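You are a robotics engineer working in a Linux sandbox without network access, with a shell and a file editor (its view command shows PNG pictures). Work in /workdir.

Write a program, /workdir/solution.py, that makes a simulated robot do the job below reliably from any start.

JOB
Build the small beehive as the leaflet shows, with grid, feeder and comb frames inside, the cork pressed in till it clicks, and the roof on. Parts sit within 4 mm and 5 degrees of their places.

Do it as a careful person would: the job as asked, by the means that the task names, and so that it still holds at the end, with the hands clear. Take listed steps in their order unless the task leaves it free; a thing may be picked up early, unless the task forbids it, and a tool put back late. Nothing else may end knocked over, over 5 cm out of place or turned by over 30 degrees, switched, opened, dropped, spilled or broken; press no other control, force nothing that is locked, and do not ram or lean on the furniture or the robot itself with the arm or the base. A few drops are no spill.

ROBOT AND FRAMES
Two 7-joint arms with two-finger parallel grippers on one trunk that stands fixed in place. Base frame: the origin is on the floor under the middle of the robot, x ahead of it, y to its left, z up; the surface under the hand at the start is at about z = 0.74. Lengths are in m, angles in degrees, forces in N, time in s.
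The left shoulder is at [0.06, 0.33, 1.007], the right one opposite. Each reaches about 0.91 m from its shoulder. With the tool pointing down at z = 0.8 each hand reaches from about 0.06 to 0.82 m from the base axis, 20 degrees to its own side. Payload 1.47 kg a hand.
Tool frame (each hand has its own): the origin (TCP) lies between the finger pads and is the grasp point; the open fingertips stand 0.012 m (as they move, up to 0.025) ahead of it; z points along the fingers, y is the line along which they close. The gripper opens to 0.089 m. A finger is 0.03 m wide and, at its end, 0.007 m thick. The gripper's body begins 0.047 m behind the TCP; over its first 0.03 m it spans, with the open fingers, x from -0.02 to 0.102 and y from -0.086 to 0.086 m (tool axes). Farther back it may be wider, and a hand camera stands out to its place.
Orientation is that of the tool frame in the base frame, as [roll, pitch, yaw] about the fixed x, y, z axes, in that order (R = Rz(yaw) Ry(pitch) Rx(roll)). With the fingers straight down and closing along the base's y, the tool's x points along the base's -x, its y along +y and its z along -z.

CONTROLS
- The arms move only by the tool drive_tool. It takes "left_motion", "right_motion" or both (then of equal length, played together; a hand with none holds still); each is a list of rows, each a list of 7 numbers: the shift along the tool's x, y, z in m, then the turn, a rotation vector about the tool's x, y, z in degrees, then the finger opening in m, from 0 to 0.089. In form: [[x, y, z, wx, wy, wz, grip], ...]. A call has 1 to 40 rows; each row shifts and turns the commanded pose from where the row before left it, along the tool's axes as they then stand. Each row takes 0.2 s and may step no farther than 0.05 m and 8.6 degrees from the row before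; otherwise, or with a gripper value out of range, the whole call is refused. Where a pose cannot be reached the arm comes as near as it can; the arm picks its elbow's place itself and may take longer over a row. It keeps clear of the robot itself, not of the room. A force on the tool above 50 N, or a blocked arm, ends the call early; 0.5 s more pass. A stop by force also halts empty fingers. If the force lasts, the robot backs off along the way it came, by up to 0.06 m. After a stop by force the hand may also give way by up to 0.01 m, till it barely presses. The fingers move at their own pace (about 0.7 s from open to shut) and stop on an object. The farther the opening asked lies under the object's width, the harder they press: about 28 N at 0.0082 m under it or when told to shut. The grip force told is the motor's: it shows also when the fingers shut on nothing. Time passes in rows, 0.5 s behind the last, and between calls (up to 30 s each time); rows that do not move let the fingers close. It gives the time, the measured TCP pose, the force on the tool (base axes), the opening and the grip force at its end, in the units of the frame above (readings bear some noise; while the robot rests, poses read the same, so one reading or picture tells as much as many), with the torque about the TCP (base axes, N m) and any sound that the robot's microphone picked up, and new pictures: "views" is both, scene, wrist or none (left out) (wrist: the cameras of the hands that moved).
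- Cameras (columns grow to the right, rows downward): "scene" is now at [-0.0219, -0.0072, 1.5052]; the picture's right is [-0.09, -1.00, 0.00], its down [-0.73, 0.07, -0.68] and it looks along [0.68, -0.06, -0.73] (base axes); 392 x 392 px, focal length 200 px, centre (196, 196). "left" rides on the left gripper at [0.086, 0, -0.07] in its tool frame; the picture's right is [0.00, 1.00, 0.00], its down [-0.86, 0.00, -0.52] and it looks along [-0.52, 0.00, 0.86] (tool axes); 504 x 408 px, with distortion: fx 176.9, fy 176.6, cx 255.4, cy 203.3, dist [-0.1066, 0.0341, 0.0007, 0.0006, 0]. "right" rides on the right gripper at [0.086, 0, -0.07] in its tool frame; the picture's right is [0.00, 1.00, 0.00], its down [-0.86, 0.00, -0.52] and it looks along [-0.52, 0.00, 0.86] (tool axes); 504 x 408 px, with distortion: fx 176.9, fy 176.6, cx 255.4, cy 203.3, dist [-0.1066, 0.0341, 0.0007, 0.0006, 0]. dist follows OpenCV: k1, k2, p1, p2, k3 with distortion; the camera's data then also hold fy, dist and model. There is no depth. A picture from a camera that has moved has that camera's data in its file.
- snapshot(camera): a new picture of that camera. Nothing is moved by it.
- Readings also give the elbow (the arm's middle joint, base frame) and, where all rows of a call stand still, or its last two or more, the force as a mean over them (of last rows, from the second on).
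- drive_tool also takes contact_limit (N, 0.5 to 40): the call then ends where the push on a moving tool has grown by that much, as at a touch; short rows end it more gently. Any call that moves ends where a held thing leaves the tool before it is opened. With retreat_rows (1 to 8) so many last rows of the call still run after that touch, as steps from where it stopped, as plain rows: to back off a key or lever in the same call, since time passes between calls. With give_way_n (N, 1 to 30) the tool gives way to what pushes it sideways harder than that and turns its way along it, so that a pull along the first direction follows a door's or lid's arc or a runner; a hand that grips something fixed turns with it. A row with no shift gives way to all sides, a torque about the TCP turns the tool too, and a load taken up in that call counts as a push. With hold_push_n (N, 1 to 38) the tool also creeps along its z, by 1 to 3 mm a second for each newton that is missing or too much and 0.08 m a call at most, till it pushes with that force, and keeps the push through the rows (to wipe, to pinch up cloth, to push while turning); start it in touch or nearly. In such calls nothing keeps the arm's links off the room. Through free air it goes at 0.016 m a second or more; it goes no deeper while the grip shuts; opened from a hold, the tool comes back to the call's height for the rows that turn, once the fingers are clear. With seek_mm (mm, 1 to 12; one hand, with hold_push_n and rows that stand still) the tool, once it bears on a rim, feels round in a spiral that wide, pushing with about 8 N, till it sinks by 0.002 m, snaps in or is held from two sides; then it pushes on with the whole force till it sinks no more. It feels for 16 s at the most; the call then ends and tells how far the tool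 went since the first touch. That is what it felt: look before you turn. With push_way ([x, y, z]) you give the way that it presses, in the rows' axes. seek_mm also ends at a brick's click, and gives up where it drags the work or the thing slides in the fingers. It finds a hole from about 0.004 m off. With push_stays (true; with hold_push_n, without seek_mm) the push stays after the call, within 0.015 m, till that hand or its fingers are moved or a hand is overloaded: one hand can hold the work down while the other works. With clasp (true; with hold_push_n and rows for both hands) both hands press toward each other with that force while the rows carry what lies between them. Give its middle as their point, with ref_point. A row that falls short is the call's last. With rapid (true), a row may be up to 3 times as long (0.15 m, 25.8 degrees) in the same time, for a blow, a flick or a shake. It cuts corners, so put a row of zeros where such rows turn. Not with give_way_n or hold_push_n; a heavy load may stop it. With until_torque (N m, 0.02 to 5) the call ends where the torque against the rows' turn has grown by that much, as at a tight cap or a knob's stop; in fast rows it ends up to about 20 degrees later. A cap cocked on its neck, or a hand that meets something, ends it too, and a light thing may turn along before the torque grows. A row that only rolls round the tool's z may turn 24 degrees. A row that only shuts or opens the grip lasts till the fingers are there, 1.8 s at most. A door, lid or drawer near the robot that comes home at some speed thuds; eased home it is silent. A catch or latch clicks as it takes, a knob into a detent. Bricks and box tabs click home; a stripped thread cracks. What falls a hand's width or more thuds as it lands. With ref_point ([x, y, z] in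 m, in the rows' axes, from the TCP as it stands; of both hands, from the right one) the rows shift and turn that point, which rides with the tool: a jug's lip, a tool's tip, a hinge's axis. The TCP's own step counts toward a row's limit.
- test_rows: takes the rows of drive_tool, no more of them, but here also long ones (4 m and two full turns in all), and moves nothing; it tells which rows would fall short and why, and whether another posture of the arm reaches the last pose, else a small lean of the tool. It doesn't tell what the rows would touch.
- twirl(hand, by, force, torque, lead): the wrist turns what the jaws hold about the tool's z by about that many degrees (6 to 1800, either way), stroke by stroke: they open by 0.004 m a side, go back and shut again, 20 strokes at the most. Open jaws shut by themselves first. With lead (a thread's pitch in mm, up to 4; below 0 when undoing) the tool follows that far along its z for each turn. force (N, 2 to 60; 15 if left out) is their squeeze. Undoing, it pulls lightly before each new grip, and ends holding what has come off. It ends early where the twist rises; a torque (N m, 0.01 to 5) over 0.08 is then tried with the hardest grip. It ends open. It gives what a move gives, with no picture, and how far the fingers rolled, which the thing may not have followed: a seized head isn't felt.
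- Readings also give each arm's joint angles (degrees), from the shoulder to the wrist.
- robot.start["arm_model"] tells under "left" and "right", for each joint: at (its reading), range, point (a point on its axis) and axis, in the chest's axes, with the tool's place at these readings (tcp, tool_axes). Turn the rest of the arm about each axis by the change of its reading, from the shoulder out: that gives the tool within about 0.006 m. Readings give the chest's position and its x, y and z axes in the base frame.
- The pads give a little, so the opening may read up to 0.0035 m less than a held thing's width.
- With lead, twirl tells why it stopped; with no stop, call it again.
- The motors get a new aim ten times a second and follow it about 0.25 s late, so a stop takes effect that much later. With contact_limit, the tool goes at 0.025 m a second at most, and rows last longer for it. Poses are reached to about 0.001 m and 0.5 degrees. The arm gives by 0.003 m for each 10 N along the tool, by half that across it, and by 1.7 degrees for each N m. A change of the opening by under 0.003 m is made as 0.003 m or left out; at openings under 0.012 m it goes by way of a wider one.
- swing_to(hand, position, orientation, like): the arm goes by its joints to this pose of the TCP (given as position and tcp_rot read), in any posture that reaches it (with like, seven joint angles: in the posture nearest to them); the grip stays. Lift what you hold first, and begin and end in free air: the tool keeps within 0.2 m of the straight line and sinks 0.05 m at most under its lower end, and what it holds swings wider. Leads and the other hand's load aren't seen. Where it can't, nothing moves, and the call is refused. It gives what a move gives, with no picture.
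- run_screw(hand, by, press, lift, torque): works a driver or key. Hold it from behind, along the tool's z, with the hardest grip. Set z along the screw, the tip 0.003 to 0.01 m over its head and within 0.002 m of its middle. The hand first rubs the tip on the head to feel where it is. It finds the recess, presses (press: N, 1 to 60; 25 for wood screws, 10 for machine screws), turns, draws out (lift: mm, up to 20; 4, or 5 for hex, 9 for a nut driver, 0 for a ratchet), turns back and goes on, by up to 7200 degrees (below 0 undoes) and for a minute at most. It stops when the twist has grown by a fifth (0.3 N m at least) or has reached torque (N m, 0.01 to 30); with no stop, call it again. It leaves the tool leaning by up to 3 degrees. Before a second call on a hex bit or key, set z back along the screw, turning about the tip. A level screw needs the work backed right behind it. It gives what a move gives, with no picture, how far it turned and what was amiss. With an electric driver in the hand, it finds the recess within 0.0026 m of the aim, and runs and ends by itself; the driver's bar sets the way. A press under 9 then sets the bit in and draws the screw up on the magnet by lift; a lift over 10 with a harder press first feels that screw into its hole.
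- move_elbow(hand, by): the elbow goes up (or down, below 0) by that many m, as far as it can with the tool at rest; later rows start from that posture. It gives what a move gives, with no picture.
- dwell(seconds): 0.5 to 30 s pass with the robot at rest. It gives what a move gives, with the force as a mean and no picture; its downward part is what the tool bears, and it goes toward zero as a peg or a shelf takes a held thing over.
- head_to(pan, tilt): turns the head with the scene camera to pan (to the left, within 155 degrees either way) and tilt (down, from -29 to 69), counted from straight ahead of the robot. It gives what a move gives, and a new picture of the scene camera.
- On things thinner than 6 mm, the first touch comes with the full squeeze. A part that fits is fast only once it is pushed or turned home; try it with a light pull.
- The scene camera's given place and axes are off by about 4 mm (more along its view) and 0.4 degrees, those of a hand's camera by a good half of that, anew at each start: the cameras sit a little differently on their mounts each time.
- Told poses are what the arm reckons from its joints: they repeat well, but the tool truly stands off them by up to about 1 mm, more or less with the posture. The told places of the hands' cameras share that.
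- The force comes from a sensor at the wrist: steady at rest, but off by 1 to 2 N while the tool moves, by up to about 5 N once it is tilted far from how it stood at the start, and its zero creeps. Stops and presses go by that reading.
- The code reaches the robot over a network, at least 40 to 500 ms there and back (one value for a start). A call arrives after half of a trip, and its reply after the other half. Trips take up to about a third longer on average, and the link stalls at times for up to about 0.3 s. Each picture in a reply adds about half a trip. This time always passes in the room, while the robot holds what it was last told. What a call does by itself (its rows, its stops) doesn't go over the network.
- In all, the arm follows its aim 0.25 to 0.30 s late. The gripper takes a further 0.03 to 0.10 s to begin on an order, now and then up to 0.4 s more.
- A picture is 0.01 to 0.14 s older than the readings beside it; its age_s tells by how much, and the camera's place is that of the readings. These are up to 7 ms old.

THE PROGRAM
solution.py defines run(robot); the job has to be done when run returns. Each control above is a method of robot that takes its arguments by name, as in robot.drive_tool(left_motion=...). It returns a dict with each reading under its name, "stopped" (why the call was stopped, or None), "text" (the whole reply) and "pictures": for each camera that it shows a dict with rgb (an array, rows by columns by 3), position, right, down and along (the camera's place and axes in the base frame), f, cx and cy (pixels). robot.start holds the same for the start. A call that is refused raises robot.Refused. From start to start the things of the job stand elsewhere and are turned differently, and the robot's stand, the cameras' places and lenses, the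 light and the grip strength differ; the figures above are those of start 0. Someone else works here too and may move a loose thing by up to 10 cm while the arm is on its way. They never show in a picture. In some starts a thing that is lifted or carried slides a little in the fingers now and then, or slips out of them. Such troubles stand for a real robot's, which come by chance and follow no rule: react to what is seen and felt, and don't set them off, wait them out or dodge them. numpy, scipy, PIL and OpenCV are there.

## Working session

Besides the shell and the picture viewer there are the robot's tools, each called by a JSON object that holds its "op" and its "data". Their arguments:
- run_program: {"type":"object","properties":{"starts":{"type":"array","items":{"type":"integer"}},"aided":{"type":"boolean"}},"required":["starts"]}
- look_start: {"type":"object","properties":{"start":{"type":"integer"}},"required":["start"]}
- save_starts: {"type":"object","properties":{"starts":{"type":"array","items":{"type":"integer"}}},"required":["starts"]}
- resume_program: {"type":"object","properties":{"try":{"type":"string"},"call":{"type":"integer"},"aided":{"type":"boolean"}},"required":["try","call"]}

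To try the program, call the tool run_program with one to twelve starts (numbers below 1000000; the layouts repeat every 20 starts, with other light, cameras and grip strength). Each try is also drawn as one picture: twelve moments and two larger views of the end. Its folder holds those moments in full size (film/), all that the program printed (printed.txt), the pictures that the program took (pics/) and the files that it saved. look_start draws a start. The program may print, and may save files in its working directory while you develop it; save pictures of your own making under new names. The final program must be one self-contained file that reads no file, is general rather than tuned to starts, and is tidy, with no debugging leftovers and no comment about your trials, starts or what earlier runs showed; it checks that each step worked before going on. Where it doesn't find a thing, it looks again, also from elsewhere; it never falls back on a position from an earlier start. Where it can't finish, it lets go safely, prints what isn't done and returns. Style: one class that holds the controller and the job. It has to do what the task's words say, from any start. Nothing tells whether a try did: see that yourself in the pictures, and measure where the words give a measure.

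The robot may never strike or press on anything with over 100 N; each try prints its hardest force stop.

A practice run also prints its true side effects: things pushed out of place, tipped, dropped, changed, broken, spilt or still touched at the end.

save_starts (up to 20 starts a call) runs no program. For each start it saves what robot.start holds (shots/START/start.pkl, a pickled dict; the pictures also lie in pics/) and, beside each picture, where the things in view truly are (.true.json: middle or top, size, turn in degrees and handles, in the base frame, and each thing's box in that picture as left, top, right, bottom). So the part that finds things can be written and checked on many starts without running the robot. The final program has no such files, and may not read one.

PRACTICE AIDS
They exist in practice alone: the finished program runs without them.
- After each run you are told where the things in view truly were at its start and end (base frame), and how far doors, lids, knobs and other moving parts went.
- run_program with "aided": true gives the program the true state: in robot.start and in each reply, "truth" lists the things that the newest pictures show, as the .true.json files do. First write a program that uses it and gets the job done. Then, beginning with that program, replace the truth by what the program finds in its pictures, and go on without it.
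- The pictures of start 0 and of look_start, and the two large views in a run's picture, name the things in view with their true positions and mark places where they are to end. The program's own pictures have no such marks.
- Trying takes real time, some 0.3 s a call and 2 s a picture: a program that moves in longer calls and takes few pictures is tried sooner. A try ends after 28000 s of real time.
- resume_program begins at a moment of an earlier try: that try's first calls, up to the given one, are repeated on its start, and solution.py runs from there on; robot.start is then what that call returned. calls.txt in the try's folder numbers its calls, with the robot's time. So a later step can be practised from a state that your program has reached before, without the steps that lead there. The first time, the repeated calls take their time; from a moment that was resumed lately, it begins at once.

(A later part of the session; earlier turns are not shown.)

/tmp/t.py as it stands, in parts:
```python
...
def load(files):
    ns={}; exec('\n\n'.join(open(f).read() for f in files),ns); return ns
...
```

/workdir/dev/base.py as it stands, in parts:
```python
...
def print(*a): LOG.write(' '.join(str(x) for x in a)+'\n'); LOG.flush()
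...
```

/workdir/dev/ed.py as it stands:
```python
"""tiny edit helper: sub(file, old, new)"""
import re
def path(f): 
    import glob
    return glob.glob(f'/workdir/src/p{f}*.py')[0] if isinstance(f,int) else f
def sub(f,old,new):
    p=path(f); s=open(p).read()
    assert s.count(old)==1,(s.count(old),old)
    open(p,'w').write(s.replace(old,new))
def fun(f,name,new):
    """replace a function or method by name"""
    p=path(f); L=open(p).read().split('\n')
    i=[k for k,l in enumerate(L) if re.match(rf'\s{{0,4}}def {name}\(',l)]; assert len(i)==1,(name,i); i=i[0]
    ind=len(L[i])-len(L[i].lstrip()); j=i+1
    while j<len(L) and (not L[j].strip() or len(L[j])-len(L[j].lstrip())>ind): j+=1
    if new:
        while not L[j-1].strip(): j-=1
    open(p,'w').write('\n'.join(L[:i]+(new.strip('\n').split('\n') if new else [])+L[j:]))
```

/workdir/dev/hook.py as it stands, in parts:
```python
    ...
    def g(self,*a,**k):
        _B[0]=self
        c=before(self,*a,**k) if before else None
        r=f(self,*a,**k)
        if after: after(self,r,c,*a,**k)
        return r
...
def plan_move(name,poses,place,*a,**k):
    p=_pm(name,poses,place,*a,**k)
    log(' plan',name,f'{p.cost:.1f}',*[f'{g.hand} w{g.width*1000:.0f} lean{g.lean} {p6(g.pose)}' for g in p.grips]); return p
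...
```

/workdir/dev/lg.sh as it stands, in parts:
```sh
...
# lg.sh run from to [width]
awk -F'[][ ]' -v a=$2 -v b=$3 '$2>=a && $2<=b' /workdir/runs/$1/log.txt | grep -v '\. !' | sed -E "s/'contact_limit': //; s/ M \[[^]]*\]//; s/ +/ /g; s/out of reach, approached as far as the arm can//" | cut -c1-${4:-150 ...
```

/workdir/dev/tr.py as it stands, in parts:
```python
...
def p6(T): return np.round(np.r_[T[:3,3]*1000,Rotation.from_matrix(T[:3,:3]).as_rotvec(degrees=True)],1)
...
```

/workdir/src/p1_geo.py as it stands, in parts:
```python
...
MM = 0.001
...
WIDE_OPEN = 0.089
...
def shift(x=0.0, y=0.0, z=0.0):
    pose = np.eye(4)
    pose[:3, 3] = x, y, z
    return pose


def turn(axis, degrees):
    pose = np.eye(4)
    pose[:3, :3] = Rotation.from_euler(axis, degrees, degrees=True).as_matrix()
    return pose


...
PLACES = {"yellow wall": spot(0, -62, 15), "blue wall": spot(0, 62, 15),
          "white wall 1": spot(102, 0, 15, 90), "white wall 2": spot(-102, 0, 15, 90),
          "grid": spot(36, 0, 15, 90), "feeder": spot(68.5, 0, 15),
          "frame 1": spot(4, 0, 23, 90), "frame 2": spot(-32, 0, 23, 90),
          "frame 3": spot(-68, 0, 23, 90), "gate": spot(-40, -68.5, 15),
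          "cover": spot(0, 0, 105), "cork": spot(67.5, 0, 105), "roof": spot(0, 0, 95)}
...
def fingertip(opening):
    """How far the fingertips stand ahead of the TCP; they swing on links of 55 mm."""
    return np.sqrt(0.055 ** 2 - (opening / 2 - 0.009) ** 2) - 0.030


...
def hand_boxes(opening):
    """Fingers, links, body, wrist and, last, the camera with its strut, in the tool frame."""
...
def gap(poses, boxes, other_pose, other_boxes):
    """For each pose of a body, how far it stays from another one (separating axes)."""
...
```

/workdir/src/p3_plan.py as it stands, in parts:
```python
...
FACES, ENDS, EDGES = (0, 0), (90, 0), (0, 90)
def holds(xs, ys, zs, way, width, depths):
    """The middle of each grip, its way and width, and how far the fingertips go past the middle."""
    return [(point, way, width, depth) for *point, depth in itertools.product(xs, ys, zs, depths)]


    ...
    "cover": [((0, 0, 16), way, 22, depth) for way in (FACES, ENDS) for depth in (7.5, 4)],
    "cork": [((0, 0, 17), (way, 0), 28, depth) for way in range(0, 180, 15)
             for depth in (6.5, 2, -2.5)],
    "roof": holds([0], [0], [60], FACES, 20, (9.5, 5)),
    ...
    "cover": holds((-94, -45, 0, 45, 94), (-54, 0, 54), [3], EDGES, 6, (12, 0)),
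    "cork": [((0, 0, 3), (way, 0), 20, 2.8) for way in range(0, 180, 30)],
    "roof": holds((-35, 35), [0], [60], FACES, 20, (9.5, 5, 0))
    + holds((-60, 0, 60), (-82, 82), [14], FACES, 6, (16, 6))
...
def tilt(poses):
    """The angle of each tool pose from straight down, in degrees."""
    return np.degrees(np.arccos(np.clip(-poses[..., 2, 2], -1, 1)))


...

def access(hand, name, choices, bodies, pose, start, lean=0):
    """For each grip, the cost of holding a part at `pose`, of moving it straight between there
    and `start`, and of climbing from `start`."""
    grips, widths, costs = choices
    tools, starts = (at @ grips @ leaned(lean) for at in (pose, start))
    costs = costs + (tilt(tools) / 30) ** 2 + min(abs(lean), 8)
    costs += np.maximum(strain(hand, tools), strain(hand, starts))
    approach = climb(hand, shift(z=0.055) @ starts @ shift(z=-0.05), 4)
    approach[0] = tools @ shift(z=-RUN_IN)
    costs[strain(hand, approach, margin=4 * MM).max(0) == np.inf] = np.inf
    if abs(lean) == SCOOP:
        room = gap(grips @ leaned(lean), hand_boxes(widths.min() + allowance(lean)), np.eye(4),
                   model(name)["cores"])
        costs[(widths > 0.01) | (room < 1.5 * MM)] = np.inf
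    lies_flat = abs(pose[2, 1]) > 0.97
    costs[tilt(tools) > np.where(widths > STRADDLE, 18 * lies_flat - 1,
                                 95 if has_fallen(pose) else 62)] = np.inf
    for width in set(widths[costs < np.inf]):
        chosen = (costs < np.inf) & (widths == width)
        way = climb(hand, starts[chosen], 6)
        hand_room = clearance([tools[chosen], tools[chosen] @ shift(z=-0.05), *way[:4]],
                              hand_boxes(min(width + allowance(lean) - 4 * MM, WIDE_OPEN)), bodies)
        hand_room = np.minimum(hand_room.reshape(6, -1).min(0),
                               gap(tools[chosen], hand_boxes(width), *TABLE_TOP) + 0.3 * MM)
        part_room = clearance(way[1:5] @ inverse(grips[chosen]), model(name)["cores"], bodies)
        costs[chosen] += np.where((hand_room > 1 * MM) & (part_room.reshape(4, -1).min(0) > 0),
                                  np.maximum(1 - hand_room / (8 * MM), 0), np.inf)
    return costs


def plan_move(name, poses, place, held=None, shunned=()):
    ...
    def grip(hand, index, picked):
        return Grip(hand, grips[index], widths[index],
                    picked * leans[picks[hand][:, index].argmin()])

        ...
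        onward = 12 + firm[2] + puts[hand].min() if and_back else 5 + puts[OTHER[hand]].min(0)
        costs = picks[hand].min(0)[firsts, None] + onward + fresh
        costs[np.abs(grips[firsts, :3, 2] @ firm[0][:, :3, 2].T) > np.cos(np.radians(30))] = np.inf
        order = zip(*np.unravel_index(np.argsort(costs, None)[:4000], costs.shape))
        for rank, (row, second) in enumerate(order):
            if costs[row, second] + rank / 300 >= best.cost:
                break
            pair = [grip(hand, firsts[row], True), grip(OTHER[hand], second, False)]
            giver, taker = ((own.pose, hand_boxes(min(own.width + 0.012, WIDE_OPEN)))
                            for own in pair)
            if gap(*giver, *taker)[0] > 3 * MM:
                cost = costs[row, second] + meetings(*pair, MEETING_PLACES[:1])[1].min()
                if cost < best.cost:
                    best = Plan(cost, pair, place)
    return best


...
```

{"op": "resume_program", "data": {"try": "036_start107", "call": 431, "aided": true}}

```text
start 107: the program ran to its end; ended at 1922 s after 362 calls; force stops 0; side effects: none; picture: runs/038_start107/film.png
truly, at the start (base frame, m): hive floor middle [0.544, -0.224, 0.807], turned 167.0 degrees; yellow hive wall middle [0.542, 0.035, 0.8], turned -102.0 degrees; blue hive wall middle [0.604, 0.022, 0.8], turned -102.0 degrees; white hive wall middle [0.497, 0.161, 0.8], turned -102.0 degrees; white hive wall middle [0.467, 0.016, 0.8], turned -102.0 degrees; red queen grid middle [0.433, 0.174, 0.799], turned -102.0 degrees; comb frame middle [0.403, 0.029, 0.796], turned -102.0 degrees; comb frame middle [0.368, 0.187, 0.796], turned -102.0 degrees; comb frame middle [0.338, 0.043, 0.796], turned -102.0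 degrees; green entrance gate middle [0.657, 0.194, 0.754], turned -15.0 degrees; bee feeder middle [0.343, -0.2, 0.782], turned -20.0 degrees; inner cover middle [0.337, -0.466, 0.753], turned -92.0 degrees; hive roof middle [0.557, -0.514, 0.775], turned -80.0 degrees; cork middle [0.323, -0.305, 0.752], turned 65.0 degrees; panel board middle [0.482, 0.088, 0.771], turned -102.0 degrees
truly, at the end (base frame, m): hive floor middle [0.544, -0.224, 0.807], turned 167.0 degrees; blue hive wall middle [0.528, -0.297, 0.8], turned 167.0 degrees; white hive wall middle [0.442, -0.215, 0.8], turned -103.0 degrees; comb frame middle [0.537, -0.237, 0.804], turned -102.0 degrees; comb frame middle [0.606, -0.254, 0.804], turned -102.0 degrees; comb frame middle [0.571, -0.246, 0.804], turned -103.0 degrees; inner cover middle [0.541, -0.239, 0.858], turned 167.0 degrees; hive roof middle [0.557, -0.514, 0.775], turned -80.0 degrees; cork middle [0.721, 0.318, 0.755], turned 42.0 degrees
Setback: the cork has left the fingers.
Setback: the fingers have met something on their way to the cork.
Setback: the fingers have met something on their way to the cork.
Setback: the fingers have met something on their way to the cork.
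Setback: the cork has to be picked up anew.
Setback: the fingers have met something on their way to the cork.
Setback: the fingers have met something on their way to the cork.
Setback: the fingers have met something on their way to the cork.
Stopped: the cork could not be built in. Not done: cork, roof.
```

```bash
cd /workdir; grep -E "inspect|find m[0-9]+ cork|plan |SETBACK|took| m[0-9]+ [lr]+ |contact_limit|INPLACE" runs/038_start107/log.txt | sed -E "s/'contact_limit': //; s/ +/ /g" | cut -c1-170
```

```text
[30 973s] find m1 cork True (301.2 -313.4 752.0 0.0 0.0 143.7) 0.58
[48 1046s] inspect m2 4 (305.1 -314.8 755.0 81.1 -46.3 -46.3) axis [-0.86 -0.51 0. ] 0.84
[48 1046s] plan cork 5.4 left w28 lean0 (0.0 18.3 17.0 69.3 -69.3 69.3) right w28 lean0 (0.0 -0.0 39.8 -180.0 0.0 0.0)
[52 1075s] m3 l | cork 0.62 (-0.4 0.1 -0.5 0.2 1.1 0.0) 
[55 1079s] m4 ll | cork 0.72 (-0.3 0.3 0.2 0.5 0.6 -0.0) 
[56 1083s] . drive l 3 {6} [0.3006, -0.3169, 0.7737] F [0.5, -0.2, -0.2] M [0.02, 0.08, 0.02] w 0.038
[57 1084s] took cork w 0.0285 force 28.2
[58 1085s] . drive l 1 {15} [0.301, -0.3166, 0.7891] F [0.6, -0.1, -0.4] M [0.0, 0.09, 0.01] w 0.0285
[59 1088s] plan cork 5.2 left w28 lean0 (0.0 18.3 17.0 69.3 -69.3 69.3) right w28 lean0 (0.0 -0.0 39.8 -180.0 0.0 0.0)
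[60 1108s] SETBACK the cork has left the fingers
[92 1171s] find m5 cork True (531.1 186.7 767.1 7.5 -9.0 -2.1) 0.69
[114 1250s] inspect m6 5 (529.3 186.7 769.8 64.5 76.3 76.3) axis [0.99 0.17 0. ] 0.85
[114 1250s] plan cork 5.7 left w28 lean0 (0.0 27.0 20.6 74.8 -74.8 65.6) right w28 lean0 (0.0 -0.0 39.8 -180.0 0.0 0.0)
[117 1278s] m7 l | cork 0.89 (0.2 0.2 0.4 0.7 -0.3 0.0) 
[120 1282s] m8 ll | cork 0.90 (0.0 0.3 0.1 0.6 -0.2 0.0) 
[121 1285s] . drive l 3 {6} [0.5381, 0.1885, 0.7966] F [0.7, 0.0, -0.2] M [-0.01, 0.12, 0.01] w 0.0385
[122 1286s] took cork w 0.0272 force 28.3
[123 1288s] . drive l 1 {15} [0.5382, 0.1887, 0.8118] F [0.7, -0.1, -0.6] M [0.01, 0.13, 0.0] w 0.0272
[124 1290s] plan cork 5.2 left w27 lean0 (0.0 27.0 20.6 74.8 -74.8 65.6) right w28 lean0 (0.0 -0.0 39.8 -180.0 0.0 0.0)
[126 1310s] . drive l 1 {6} [0.5604, 0.2005, 1.0496] F [1.2, -0.1, 0.0] M [0.01, 0.14, -0.11] w 0.0267
[130 1316s] m9 lr | cork 0.86 (-0.0 1.2 0.3 -0.0 -0.0 0.0) 
[134 1320s] m10 lr | cork 0.91 (0.0 -0.1 -0.5 -0.1 0.0 0.0) 
[135 1324s] . drive r 3 {6} [0.5597, 0.158, 1.0601] F [0.5, -0.9, 0.6] M [0.05, 0.06, 0.02] w 0.0375
[135 1324s] SETBACK the fingers have met something on their way to the cork
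[153 1358s] plan cork 5.2 left w27 lean0 (0.0 25.9 20.8 74.8 -74.8 65.5) right w28 lean0 (0.0 -0.0 39.8 -180.0 0.0 0.0)
[155 1382s] . drive l 1 {6} [0.5592, 0.2002, 1.0491] F [1.1, -0.1, -0.1] M [0.01, 0.13, -0.09] w 0.0267
[159 1387s] m12 lr | cork 0.87 (0.0 -0.2 0.1 -0.0 -0.0 0.0) 
[163 1391s] m13 lr | cork 0.92 (0.0 -0.0 -0.2 -0.1 0.0 0.0) 
[164 1394s] . drive r 3 {6} [0.56, 0.1586, 1.059] F [0.1, -0.8, 0.5] M [0.08, 0.05, 0.01] w 0.0375
[164 1394s] SETBACK the fingers have met something on their way to the cork
[182 1430s] plan cork 5.2 left w27 lean0 (0.0 26.1 21.0 74.9 -74.9 65.5) right w28 lean0 (0.0 -0.0 39.8 -180.0 0.0 0.0)
[184 1456s] . drive l 1 {6} [0.56, 0.1996, 1.0493] F [1.2, -0.3, -0.1] M [0.02, 0.14, -0.11] w 0.0265
[188 1461s] m15 lr | cork 0.90 (0.0 -0.2 0.1 -0.0 0.0 -0.0) 
[192 1466s] m16 lr | cork 0.89 (0.0 -0.0 0.0 -0.0 -0.0 0.0) 
[193 1470s] . drive r 3 {6} [0.5599, 0.1568, 1.0583] F [0.4, -1.4, 0.7] M [0.14, 0.02, -0.04] w 0.0375
[193 1470s] SETBACK the fingers have met something on their way to the cork
[211 1507s] plan cork 5.2 left w27 lean0 (-0.0 26.3 20.9 75.0 -75.0 65.4) right w28 lean0 (0.0 -0.0 39.8 -180.0 0.0 0.0)
[214 1536s] . drive l 10 {5} [0.7408, 0.314, 0.7852] F [0.5, -0.2, -0.1] M [-0.03, 0.06, 0.02] w 0.026
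[216 1539s] SETBACK the cork has to be picked up anew
[248 1605s] find m18 cork True (741.0 317.5 755.2 53.0 49.4 -108.1) 0.69
[270 1682s] inspect m19 5 (738.4 318.6 754.8 89.8 7.2 7.2) axis [ 0.16 -0.99 0. ] 0.79
[270 1682s] plan cork 5.2 left w28 lean0 (0.0 18.3 17.0 69.3 -69.3 69.3) right w28 lean0 (0.0 -0.0 39.8 -180.0 0.0 0.0)
[275 1711s] m20 l | cork 0.93 (2.4 0.0 0.3 0.0 -5.1 -0.0) 
[278 1715s] m21 ll | cork 0.93 (0.3 0.2 0.1 0.4 -0.9 -0.0) 
[279 1718s] . drive l 3 {6} [0.74, 0.3131, 0.7735] F [0.1, 0.0, -0.4] M [-0.01, 0.02, 0.03] w 0.0385
[280 1719s] took cork w 0.0285 force 28.0
[281 1720s] . drive l 1 {15} [0.7397, 0.3128, 0.7889] F [0.3, -0.1, -0.7] M [0.0, 0.06, 0.03] w 0.0285
[282 1724s] plan cork 5.2 left w28 lean0 (0.0 18.3 17.0 69.3 -69.3 69.3) right w28 lean0 (0.0 -0.0 39.8 -180.0 0.0 0.0)
[285 1742s] . drive l 1 {6} [0.5605, 0.2001, 1.0503] F [1.0, -0.4, 0.2] M [0.04, 0.11, -0.09] w 0.0285
[289 1747s] m22 lr | cork 0.97 (0.0 1.0 1.0 0.1 -0.0 -0.0) 
[293 1751s] m23 lr | cork 0.91 (0.0 -0.1 -0.5 0.0 -0.0 0.0) 
[294 1755s] . drive r 3 {6} [0.5616, 0.1634, 1.0617] F [1.0, -1.1, 0.8] M [0.09, -0.01, -0.04] w 0.0385
[294 1755s] SETBACK the fingers have met something on their way to the cork
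[312 1791s] plan cork 5.2 left w28 lean0 (-0.0 17.4 16.5 69.2 -69.2 69.3) right w28 lean0 (0.0 -0.0 39.8 -180.0 0.0 0.0)
[314 1816s] . drive l 1 {6} [0.56, 0.2007, 1.0501] F [1.0, -0.3, 0.4] M [0.06, 0.11, -0.08] w 0.0285
[318 1821s] m25 lr | cork 0.94 (0.0 0.3 0.2 0.1 -0.0 -0.0) 
[322 1826s] m26 lr | cork 0.90 (-0.0 -0.1 -0.3 0.0 -0.0 0.0) 
[323 1829s] . drive r 3 {6} [0.5603, 0.1648, 1.0641] F [-0.4, -1.8, 1.0] M [0.08, -0.02, 0.0] w 0.038
[323 1829s] SETBACK the fingers have met something on their way to the cork
[341 1862s] plan cork 5.2 left w28 lean0 (-0.0 17.1 16.5 69.2 -69.2 69.4) right w28 lean0 (0.0 -0.0 39.8 -180.0 0.0 0.0)
[343 1886s] . drive l 1 {6} [0.5603, 0.2004, 1.0503] F [1.0, 0.1, 0.1] M [0.0, 0.11, -0.09] w 0.0285
[347 1890s] m28 lr | cork 0.95 (0.0 0.1 0.6 0.1 -0.0 -0.0) 
[351 1895s] m29 lr | cork 0.90 (0.0 -0.0 -0.1 -0.1 0.0 0.0) 
[352 1899s] . drive r 3 {6} [0.5608, 0.1645, 1.0626] F [1.0, -1.0, 0.8] M [0.04, -0.01, -0.05] w 0.0385
[352 1899s] SETBACK the fingers have met something on their way to the cork
[352 1899s] SETBACK the cork could not be built in
[355 1906s] . drive l 10 {5} [0.7203, 0.3301, 0.7713] F [1.2, -0.1, 0.5] M [0.04, 0.12, -0.09] w 0.0285
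```

```bash
cd /workdir/dev; export OMP_NUM_THREADS=1 OPENBLAS_NUM_THREADS=1 PYTHONPATH=.:$PYTHONPATH; python3 - <<'E'
from ed import *
sub(3,'''            giver, taker = ((own.pose, hand_boxes(min(own.width + 0.012, WIDE_OPEN)))
                            for own in pair)
            if gap(*giver, *taker)[0] > 3 * MM:''','''            if gap(*hand_sweep(pair[0]), *hand_sweep(pair[1]))[0] > 3 * MM:''')
sub(3,'''def access(hand''','''def hand_sweep(grip):
    """A grip's pose, and the boxes that the hand fills as it closes and opens."""
    shut, opened = hand_boxes(grip.width), hand_boxes(min(grip.width + 0.012, WIDE_OPEN))
    return grip.pose, np.stack([np.minimum(shut, opened)[..., 0], np.maximum(shut, opened)[..., 1]], 2)


def access(hand''')
sub(3,'''    "cork": [((0, 0, 17), (way, 0), 28, depth) for way in range(0, 180, 15)
             for depth in (6.5, 2, -2.5)],''','''    "cork": [((0, 0, z), (way, 0), 28, depth) for way in range(0, 180, 15)
             for z, depth in ((17, 6.5), (17, 2), (19, 1))],''')
sub(3,'''    "cork": [((0, 0, 3), (way, 0), 20, 2.8) for way in range(0, 180, 30)],''','''    "cork": [((0, 0, 3), (way, 0), 20, 2.8) for way in range(0, 180, 30)]
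    + holds([0], [0], [-1.5], ENDS, 28, [6]),''')
E
cat > v15.py <<'E'
"""plans for a fallen cork"""
from tr import *
from multiprocessing import Pool
P=pickle.load(open('/workdir/runs/037_start107/state468.pkl','rb'))['poses']
hole=(P['hive']@PLACES['cork'])[:3,3]
C=[((*xy,z),pitch,yaw) for xy,z in(((.305,-.315),.7545),((.45,-.4),.7545),((.53,.187),.7695),(hole[:2],.8605)) for pitch,yaw in [(90,y) for y in range(0,360,60)]]
C+=[((*xy,z),180,0) for xy,z in(((.305,-.315),.752),((.45,-.4),.752),((.7,-.2),.752),(hole[:2],.863))]
def one(c):
    pose=shift(*c[0])@turn('xz',c[1:])@shift(z=-.012); t=time.time()
    p=plan_move('cork',{**P,'cork':pose},PLACES['cork'])
    return f"{np.round(c[0],2)} {c[1:]} {p.cost:.1f} "+' > '.join(f'{g.hand[0]} w{g.width*1000:.0f} lean{g.lean} tilt{tilt(at@g.pose):.0f} tip{p6(g.pose@shift(z=fingertip(g.width)))[:3]}' for g,at in zip(p.grips,(pose,P['hive']@p.place)))+f' {time.time()-t:.0f}s'
if __name__=='__main__':
    with Pool(2) as Q:
        for x in Q.imap(one,C): print(x,flush=True)
E
timeout 575 python3 v15.py
```

```text
[ 0.3  -0.32  0.75] (90, 0) 5.3 l w28 lean0 tilt0 tip[-0.  -6.  -1.5] > r w28 lean0 tilt0 tip[ 0. -0. 18.] 23s
[ 0.3  -0.32  0.75] (90, 60) 5.3 l w28 lean0 tilt0 tip[-0.  -6.  -1.5] > r w28 lean0 tilt0 tip[ 0.  0. 18.] 22s
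[ 0.3  -0.32  0.75] (90, 120) 5.5 l w28 lean0 tilt0 tip[-0.  -6.  -1.5] > r w28 lean0 tilt0 tip[-0. -0. 18.] 19s
[ 0.3  -0.32  0.75] (90, 180) 7.0 l w28 lean0 tilt52 tip[-0.  -0.6 18.2] 20s
[ 0.3  -0.32  0.75] (90, 240) 5.6 r w28 lean0 tilt8 tip[-0.  -5.9 -0.7] > l w28 lean0 tilt8 tip[-0.1  0.1 18. ] 19s
[ 0.3  -0.32  0.75] (90, 300) 5.4 l w28 lean0 tilt0 tip[-0.  -6.  -1.5] > r w28 lean0 tilt0 tip[ 0.  0. 18.] 19s
[ 0.45 -0.4   0.75] (90, 0) inf  20s
[ 0.45 -0.4   0.75] (90, 60) inf  19s
[ 0.45 -0.4   0.75] (90, 120) inf  18s
[ 0.45 -0.4   0.75] (90, 180) inf  20s
[ 0.45 -0.4   0.75] (90, 240) inf  18s
[ 0.45 -0.4   0.75] (90, 300) inf  17s
[0.53 0.19 0.77] (90, 0) inf  22s
[0.53 0.19 0.77] (90, 60) inf  20s
[0.53 0.19 0.77] (90, 120) inf  21s
[0.53 0.19 0.77] (90, 180) inf  22s
[0.53 0.19 0.77] (90, 240) 5.4 l w28 lean0 tilt0 tip[-0.  -6.  -1.5] > r w28 lean0 tilt0 tip[ 0.  0. 18.] 17s
[0.53 0.19 0.77] (90, 300) 6.2 l w20 lean0 tilt15 tip[-0.  -2.7  3.7] > r w28 lean0 tilt0 tip[-0.  0. 18.] 17s
[ 0.47 -0.22  0.86] (90, 0) 6.1 l w28 lean0 tilt0 tip[-0.  -6.  -1.5] > r w28 lean0 tilt0 tip[ 0. -0. 18.] 22s
[ 0.47 -0.22  0.86] (90, 60) 6.1 l w28 lean0 tilt0 tip[-0.  -6.  -1.5] > r w28 lean0 tilt0 tip[-0. -0. 18.] 21s
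[ 0.47 -0.22  0.86] (90, 120) 6.4 l w28 lean0 tilt0 tip[-0.  -6.  -1.5] > r w28 lean0 tilt0 tip[-0. -0. 18.] 21s
[ 0.47 -0.22  0.86] (90, 180) 6.3 l w28 lean0 tilt8 tip[-0.  -5.9 -2.3] > r w28 lean0 tilt8 tip[ 0.   0.1 18. ] 23s
[ 0.47 -0.22  0.86] (90, 240) 6.3 l w28 lean0 tilt8 tip[-0.  -5.9 -2.3] > r w28 lean0 tilt8 tip[ 0.   0.1 18. ] 23s
[ 0.47 -0.22  0.86] (90, 300) 6.5 l w28 lean0 tilt0 tip[-0.  -6.  -1.5] > r w28 lean0 tilt0 tip[ 0.  0. 18.] 22s
[ 0.3  -0.32  0.75] (180, 0) 5.9 r w28 lean0 tilt23 tip[0.  2.3 4. ] > l w28 lean0 tilt8 tip[ 0.   0.1 18. ] 20s
[ 0.45 -0.4   0.75] (180, 0) inf  19s
[ 0.7  -0.2   0.75] (180, 0) inf  15s
[ 0.47 -0.22  0.86] (180, 0) 5.9 l w28 lean0 tilt23 tip[0.  2.3 4. ] > r w28 lean0 tilt8 tip[ 0.   0.1 18. ] 17s
```

```bash
cd /workdir; ls; ls runs | tail -20; wc -l src/*; cat dev/build.sh
```

```text
dev
pics
runs
shots
solution.py
src
start0
view
033_start5
033_start7
034_start4
035_start11
035_start12
035_start14
035_start16
036_start100
036_start101
036_start102
036_start103
036_start104
036_start105
036_start106
036_start107
036_start108
036_start109
037_start107
037_start108
038_start107
  326 src/p1_geo.py
  504 src/p2_vision.py
  484 src/p3_plan.py
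  624 src/p4_job.py
 1938 total
#!/bin/bash
# build.sh dev [statefile] | final
cd /workdir
python3 - "$@" <<'P'
import sys,glob
s='\n\n'.join(open(f).read() for f in sorted(glob.glob('src/p*.py')))
if sys.argv[1]=='dev':
    s+=open('dev/hook.py').read()
    if len(sys.argv)>2: s+='\nRESUME=%r\n'%open(sys.argv[2],'rb').read()
compile(s,'solution.py','exec')
open('solution.py','w').write(s); print(len(s.split('\n')),'lines')
P
```

```bash
cd /workdir; cat src/p1_geo.py
```

```text
"""Builds the small beehive in the order of its leaflet.

Every thing is a set of boxes and cylinders.  Things are found by colour and outline, then
measured by fitting their edges to the pictures of the hand cameras, which are calibrated on the
way.  Grips are planned against that model, with a hand-over where one hand cannot do the move.
Poses are 4 x 4 matrices in metres; the tables of shapes are in millimetres.
"""
import collections
import contextlib
import functools
import itertools

import cv2
import numpy as np
from scipy.spatial import ConvexHull
from scipy.spatial.distance import cdist
from scipy.spatial.transform import Rotation

MM = 0.001
TABLE = 0.74
HANDS = ("left", "right")
OTHER = {"left": "right", "right": "left"}
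SIDE = {"left": 1, "right": -1}
WIDE_OPEN = 0.089


# ---------------------------------------------------------------------------------------- poses

def shift(x=0.0, y=0.0, z=0.0):
    pose = np.eye(4)
    pose[:3, 3] = x, y, z
    return pose


def turn(axis, degrees):
    pose = np.eye(4)
    pose[:3, :3] = Rotation.from_euler(axis, degrees, degrees=True).as_matrix()
    return pose


def spot(x, y, z, yaw=0):
    """A level pose given in millimetres and degrees."""
    return shift(x * MM, y * MM, z * MM) @ turn("z", yaw)


def nudge(step):
    """The pose for a shift (m) and a rotation vector (rad)."""
    pose = shift(*step[:3])
    pose[:3, :3] = cv2.Rodrigues(np.array(step[3:], float))[0]
    return pose


inverse = np.linalg.inv


def apply(pose, points):
    return points @ pose[:3, :3].T + pose[:3, 3]


def length(vectors):
    return np.linalg.norm(vectors, axis=-1)


def unit(vectors):
    return vectors / (length(vectors)[..., None] + 1e-12)


def dot(first, second):
    return (first * second).sum(-1, keepdims=True)


def distance(first, second):
    return length(first[:3, 3] - second[:3, 3])


def angle_between(first, second):
    return np.degrees(Rotation.from_matrix(first[:3, :3].T @ second[:3, :3]).magnitude())


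def pointing_down(x, y, z, yaw=0):
    """A tool pose with the fingers down; at yaw 0 the camera is on the robot's side."""
    return shift(x, y, z) @ turn("z", yaw) @ turn("y", 180)


def between(start, end, step):
    """Poses along the straight way to `end`, at most `step` and 6 degrees apart."""
    way = end[:3, 3] - start[:3, 3]
    rotation = Rotation.from_matrix(start[:3, :3].T @ end[:3, :3]).as_rotvec()
    count = int(max(length(way) / step, np.degrees(length(rotation)) / 6)) + 1
    return [shift(*way * share) @ start @ nudge([0, 0, 0, *rotation * share])
            for share in np.arange(1, count + 1) / count]


# --------------------------------------------------------------------------------------- shapes

def box(material, *limits):
    return material, np.sort(np.reshape(limits, (3, 2))) * MM, False


def cylinder(material, x, radius, low, high):
    return material, np.array([[x - radius, x + radius], [-radius, radius], [low, high]]) * MM, True


def long_wall(material, inward, feet):
    teeth = ((-94.8, -77.7), (-58.7, -41.7), (-22.7, -5.7), (13.3, 94.8))
    return ([box(material, -94.8, 94.8, -4, 4, 12, 80.5)]
            + [box(material, *foot, -4, 4, 0, 12) for foot in feet]
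            + [box(material, *tooth, -4, 4, 80.5, 90) for tooth in teeth]
            + [box("pine", x, x + 4, 4 * inward, 9 * inward, 16, 88) for x in (28.5, 39.5)])


SHAPES = {
    "hive": [box("pine", -115, 115, -75, 75, 3, 14.2), box("yellow", -80, 0, -105, -75, 3, 14)]
    + [box("pine", a * x0, a * x1, b * y0, b * y1, 14.2, 135) for a in (1, -1) for b in (1, -1)
       for x0, x1, y0, y1 in ((96.3, 115, 56.2, 75), (89.2, 96.3, 66.7, 75),
                              (89.2, 97.5, 49.2, 57.4), (106.8, 115, 49.2, 56.2))],
    "rack": [box("walnut", -149.5, 149.5, -164.5, 164.5, 0, 15),
             box("walnut", -114, -106, 86, 94, 15, 63)]
    + [box("walnut", x - half, x + half, y + s * slot, y + s * (slot + 5.3), 15, 26)
       for s in (1, -1)
       for x, y, half, slot in ((40, 70, 83, 4.9), (40, 135, 83, 4.9), (74, 0, 55, 4.9),
                                (-74, 0, 55, 4.9), (-74, -66, 55, 3.9), (74, -66, 50, 5.4),
                                (74, -132, 50, 5.4), (-74, -132, 50, 5.4), (-110, 110, 23, 2.7))],
    "leaflet": [box("white", -210, 210, -3, 0, 3, 304)],
    "yellow wall": long_wall("yellow", 1, [(-94.8, -55), (-25, 94.8)])
    + [box("metal", -40 + s * x, -40 + s * 27.7, *y, 14, 39.5) for s in (1, -1)
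       for x, y in ((23.8, (-9, -4)), (17.6, (-11, -9)))],
    "blue wall": long_wall("blue", -1, [(-94.8, 94.8)]),
    "white wall": [box("white", -55, 55, -4, 4, 0.5, 89.5)],
    "grid": [box("red", -57, 57, -3, 3, 0, 89)],
    "frame": [box("lath", -66, 66, -8, 8, 72, 82), box("comb", -50, 50, -3, 3, 8, 72),
              box("lath", -50, 50, -4.2, 4.2, 0, 8)]
    + [box("lath", s * 50, s * 56.2, -4.2, 4.2, 0, 72) for s in (1, -1)],
    "feeder": [box("white", -24.3, 24.3, -4, 4, 46, 83.8), box("white", -23, 23, -44, 44, 0, 3)]
    + [box("white", *limits, low, high) for s in (1, -1)
       for x, y, low, high in ((24.8, 45.4, 0.5, 12), (25.18, 45.78, 12, 24),
                               (25.56, 46.16, 24, 36), (25.94, 46.54, 36, 48),
                               (26.32, 46.92, 48, 59.6))
       for limits in (((x - 2) * s, x * s, 2 - y, y - 2), (2 - x, x - 2, (y - 2) * s, y * s))],
    "gate": [box("green", -22, 22, -1.5, 1.5, 0, 66), box("green", -9, 9, -22, -1.5, 48, 66)],
    "cover": [cylinder("walnut", 0, 11, 6, 24), box("ply", -106, 106, -48, 48, 0, 6),
              cylinder("table", 67.5, 10.4, 6, 6.1)]
    + [box("ply", -88, 88, s * 48, s * 66, 0, 6) for s in (1, -1)],
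    "cork": [cylinder("cork", 0, 13.6, 6, 24), cylinder("cork", 0, 9, 0, 6)],
    "roof": [box("walnut", -55, 55, -9, 9, 48, 69),
             box("roofing", -124.6, 124.6, -84.7, 84.7, 40, 48)]
    + [box("roofing", *limits, 0, 40) for s in (1, -1)
       for limits in ((-124.6, 124.6, s * 81, s * 84.7), (s * 121, s * 124.6, -81, 81))],
}

# Where the panels stand on the rack, and where each part belongs on the hive floor, step by step.
SLOTS = {"yellow wall": (40, 70), "blue wall": (40, 135), "white wall 1": (74, 0),
         "white wall 2": (-74, 0), "grid": (-74, -66), "frame 1": (74, -66),
         "frame 2": (74, -132), "frame 3": (-74, -132)}
PLACES = {"yellow wall": spot(0, -62, 15), "blue wall": spot(0, 62, 15),
          "white wall 1": spot(102, 0, 15, 90), "white wall 2": spot(-102, 0, 15, 90),
          "grid": spot(36, 0, 15, 90), "feeder": spot(68.5, 0, 15),
          "frame 1": spot(4, 0, 23, 90), "frame 2": spot(-32, 0, 23, 90),
          "frame 3": spot(-68, 0, 23, 90), "gate": spot(-40, -68.5, 15),
          "cover": spot(0, 0, 105), "cork": spot(67.5, 0, 105), "roof": spot(0, 0, 95)}


def kind(name):
    return name.rstrip(" 123")


# The full rack is found by the upper parts of its coloured panels.
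SHAPES["panels"] = [(material, np.array([limits[0] + x * MM, limits[1] + y * MM, [0.06, 0.102]]),
                     False)
                    for name, (x, y) in SLOTS.items()
                    for material, limits, _ in SHAPES[kind(name)][:1]
                    if material in ("blue", "yellow", "red")]


def without(poses, *names):
    return {name: pose for name, pose in poses.items() if name not in names}


def contains(boxes, points):
    """For each point and each box, whether the point lies inside."""
    return ((points[:, None] > boxes[..., 0]) & (points[:, None] < boxes[..., 1])).all(2)


def corners(boxes):
    return boxes[:, np.arange(3), list(itertools.product((0, 1), repeat=3))]


def solid_edges(limits, is_round):
    """Rows of point, direction and the two outward normals along the edges of one solid."""
    axes, rows = np.eye(3), []
    if is_round:
        radius = np.ptp(limits[0]) / 2
        for angle, end in itertools.product(np.radians(np.arange(0, 360, 9)), (0, 1)):
            out = np.array([np.cos(angle), np.sin(angle), 0])
            point = np.append(limits[:2].mean(1), limits[2, end]) + radius * out
            around = np.cross(axes[2], out)
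            rows.append([point, around, out, axes[2] * (2 * end - 1)])
            if np.ptp(limits[2]) > radius:
                rows.append([point + axes[2] * (1 - 2 * end) * np.ptp(limits[2]) / 3, axes[2],
                             out + around / 5, out - around / 5])
        return np.array(rows)
    for a, end_b, end_c in itertools.product(range(3), (0, 1), (0, 1)):
        b, c = (a + 1) % 3, (a + 2) % 3
        count = int(np.clip(np.ptp(limits[a]) / (2.5 * MM), 1, 32))
        for along in np.linspace(*limits[a], count + 2)[1:-1]:
            point = along * axes[a] + limits[b, end_b] * axes[b] + limits[c, end_c] * axes[c]
            rows.append([point, axes[a], axes[b] * (2 * end_b - 1), axes[c] * (2 * end_c - 1)])
    return np.array(rows)


def skin(boxes, count=256):
    """Points spread evenly over the outer faces: their places, normals, boxes and area each."""
    sizes = np.ptp(boxes, axis=2)
    areas = np.repeat(sizes.prod(1)[:, None] / sizes, 2).cumsum()
    draws = np.arange(1, count + 1)[:, None] * np.array([0.8567, 0.7339, 0.6287, 0.5386]) % 1
    owner, axis, end = np.unravel_index(np.searchsorted(areas, draws[:, 0] * areas[-1]),
                                        boxes.shape)
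    points = boxes[owner, :, 0] + draws[:, 1:] * sizes[owner]
    points[np.arange(count), axis] = boxes[owner, axis, end]
    normals = np.eye(3)[axis] * (2 * end - 1)[:, None]
    outer = ~contains(boxes, points + 0.05 * MM * normals).any(1)
    return points[outer], normals[outer], owner[outer], areas[-1] / count


@functools.lru_cache(None)
def model(name):
    """A thing's boxes, skin and sharp outer edges, in its own frame."""
    materials, boxes, rounds = (np.array(column) for column in zip(*SHAPES[kind(name)]))
    cores = boxes.copy()
    cores[rounds, :2] = boxes[rounds, :2] * 0.7 + boxes[rounds, :2].mean(2, keepdims=True) * 0.3
    edges = []
    for material, limits, is_round in zip(materials, boxes, rounds):
        rows = solid_edges(limits, is_round)
        points, first, second = rows[:, 0], rows[:, 2] * 0.4 * MM, rows[:, 3] * 0.4 * MM
        alike = cores[materials == material]
        edges.append(rows[~(contains(alike, points + first - second).any(1)
                            | contains(alike, points - first + second).any(1)
                            | contains(cores, points + first + second).any(1))])
    points = corners(boxes).reshape(-1, 3)
    return {"materials": materials, "boxes": boxes, "rounds": rounds, "cores": cores,
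            "edges": np.vstack(edges), "edge materials": materials.repeat([*map(len, edges)]),
            "skin": skin((boxes + cores) / 2), "corners": points,
            "middle": (points.min(0) + points.max(0)) / 2, "size": np.ptp(points, axis=0)}


def middle(name, pose):
    return apply(pose, model(name)["middle"])


def fingertip(opening):
    """How far the fingertips stand ahead of the TCP; they swing on links of 55 mm."""
    return np.sqrt(0.055 ** 2 - (opening / 2 - 0.009) ** 2) - 0.030


def pads(tool, opening):
    """A frame between the finger pads, with its z the way a part would slide under its weight."""
    slope = np.degrees(np.arctan2(-tool[2, 0], -tool[2, 2]))
    return tool @ shift(z=fingertip(opening) - 0.01) @ turn("y", slope)


def hand_boxes(opening):
    """Fingers, links, body, wrist and, last, the camera with its strut, in the tool frame."""
    pad, tip = opening / 2 / MM, fingertip(opening) / MM
    limits = [(-x, x, s * (pad + inner), s * (pad + outer), tip - back, tip - front)
              for x, inner, outer, front, back in ((15, 0, 7, 0, 9), (15, 0, 13, 9, 42),
                                                   (13, 2, 28, 42, 60), (13, 2, 50, 54, 95))
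              for s in (1, -1)]
    limits += [(-23, 23, -53, 53, -60, -47), (-30, 30, -53, 53, -95, -60),
               (-38, 38, -53, 53, -175, -95), (-55, -30, -16, 16, -117, -77),
               (-45, 45, -45, 45, -290, -175), (30, 80, -6, 6, -122, -85),
               (70, 108, -14, 14, -95, -60)]
    return np.sort(np.reshape(limits, (-1, 3, 2))) * MM


def gap(poses, boxes, other_pose, other_boxes):
    """For each pose of a body, how far it stays from another one (separating axes)."""
    poses = inverse(other_pose) @ np.reshape(poses, (-1, 4, 4))
    gaps = []
    for chunk in np.array_split(poses, len(poses) // 200 + 1):
        own = chunk[:, :3, :3].transpose(0, 2, 1)
        fixed = np.broadcast_to(np.eye(3), own.shape)
        crossed = np.cross(own[:, :, None], fixed[:, None]).reshape(-1, 9, 3) + 1e-9
        axes = np.concatenate([own, fixed, unit(crossed)], axis=1)
        local = axes @ chunk[:, :3, :3]
        first = local @ boxes.mean(2).T + axes @ chunk[:, :3, 3:]
        second = axes @ other_boxes.mean(2).T
        first_half = np.abs(local) @ np.ptp(boxes, axis=2).T / 2
        second_half = np.abs(axes) @ np.ptp(other_boxes, axis=2).T / 2
        apart = (np.abs(first[..., None] - second[:, :, None])
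                 - first_half[..., None] - second_half[:, :, None])
        gaps.append(apart.max(1).min((1, 2)))
    return np.concatenate(gaps)


def bounds(boxes):
    return np.stack([boxes[..., 0].min(0), boxes[..., 1].max(0)], axis=1)[None]


def clearance(poses, boxes, bodies):
    """For each pose of a body, its gap to the nearest of the (pose, boxes) in `bodies`."""
    poses = np.reshape(poses, (-1, 4, 4))
    least = np.ones(len(poses))
    for pose, others in bodies:
        gaps = gap(poses, bounds(boxes), pose, bounds(others))
        near = gaps < 0.06
        gaps[near] = gap(poses[near], boxes, pose, others)
        least = np.minimum(least, gaps)
    return least


def hidden(eye, points, bodies):
    """Which of the points have one of the bodies between them and the eye."""
    blocked = np.zeros(len(points), bool)
    for pose, boxes in bodies:
        origin = apply(inverse(pose), eye)
        rays = (points - eye) @ pose[:3, :3] + 1e-12
        hits = np.flatnonzero(~blocked)
        for limits in (bounds(boxes), boxes):
            cuts = (limits - origin[:, None]) / rays[hits, None, :, None]
            enter = np.minimum(cuts[..., 0], cuts[..., 1]).max(2)
            leave = np.maximum(cuts[..., 0], cuts[..., 1]).min(2)
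            hits = hits[((enter < leave) & (enter < 1) & (leave > 0)).any(1)]
        blocked[hits] = True
    return blocked
```

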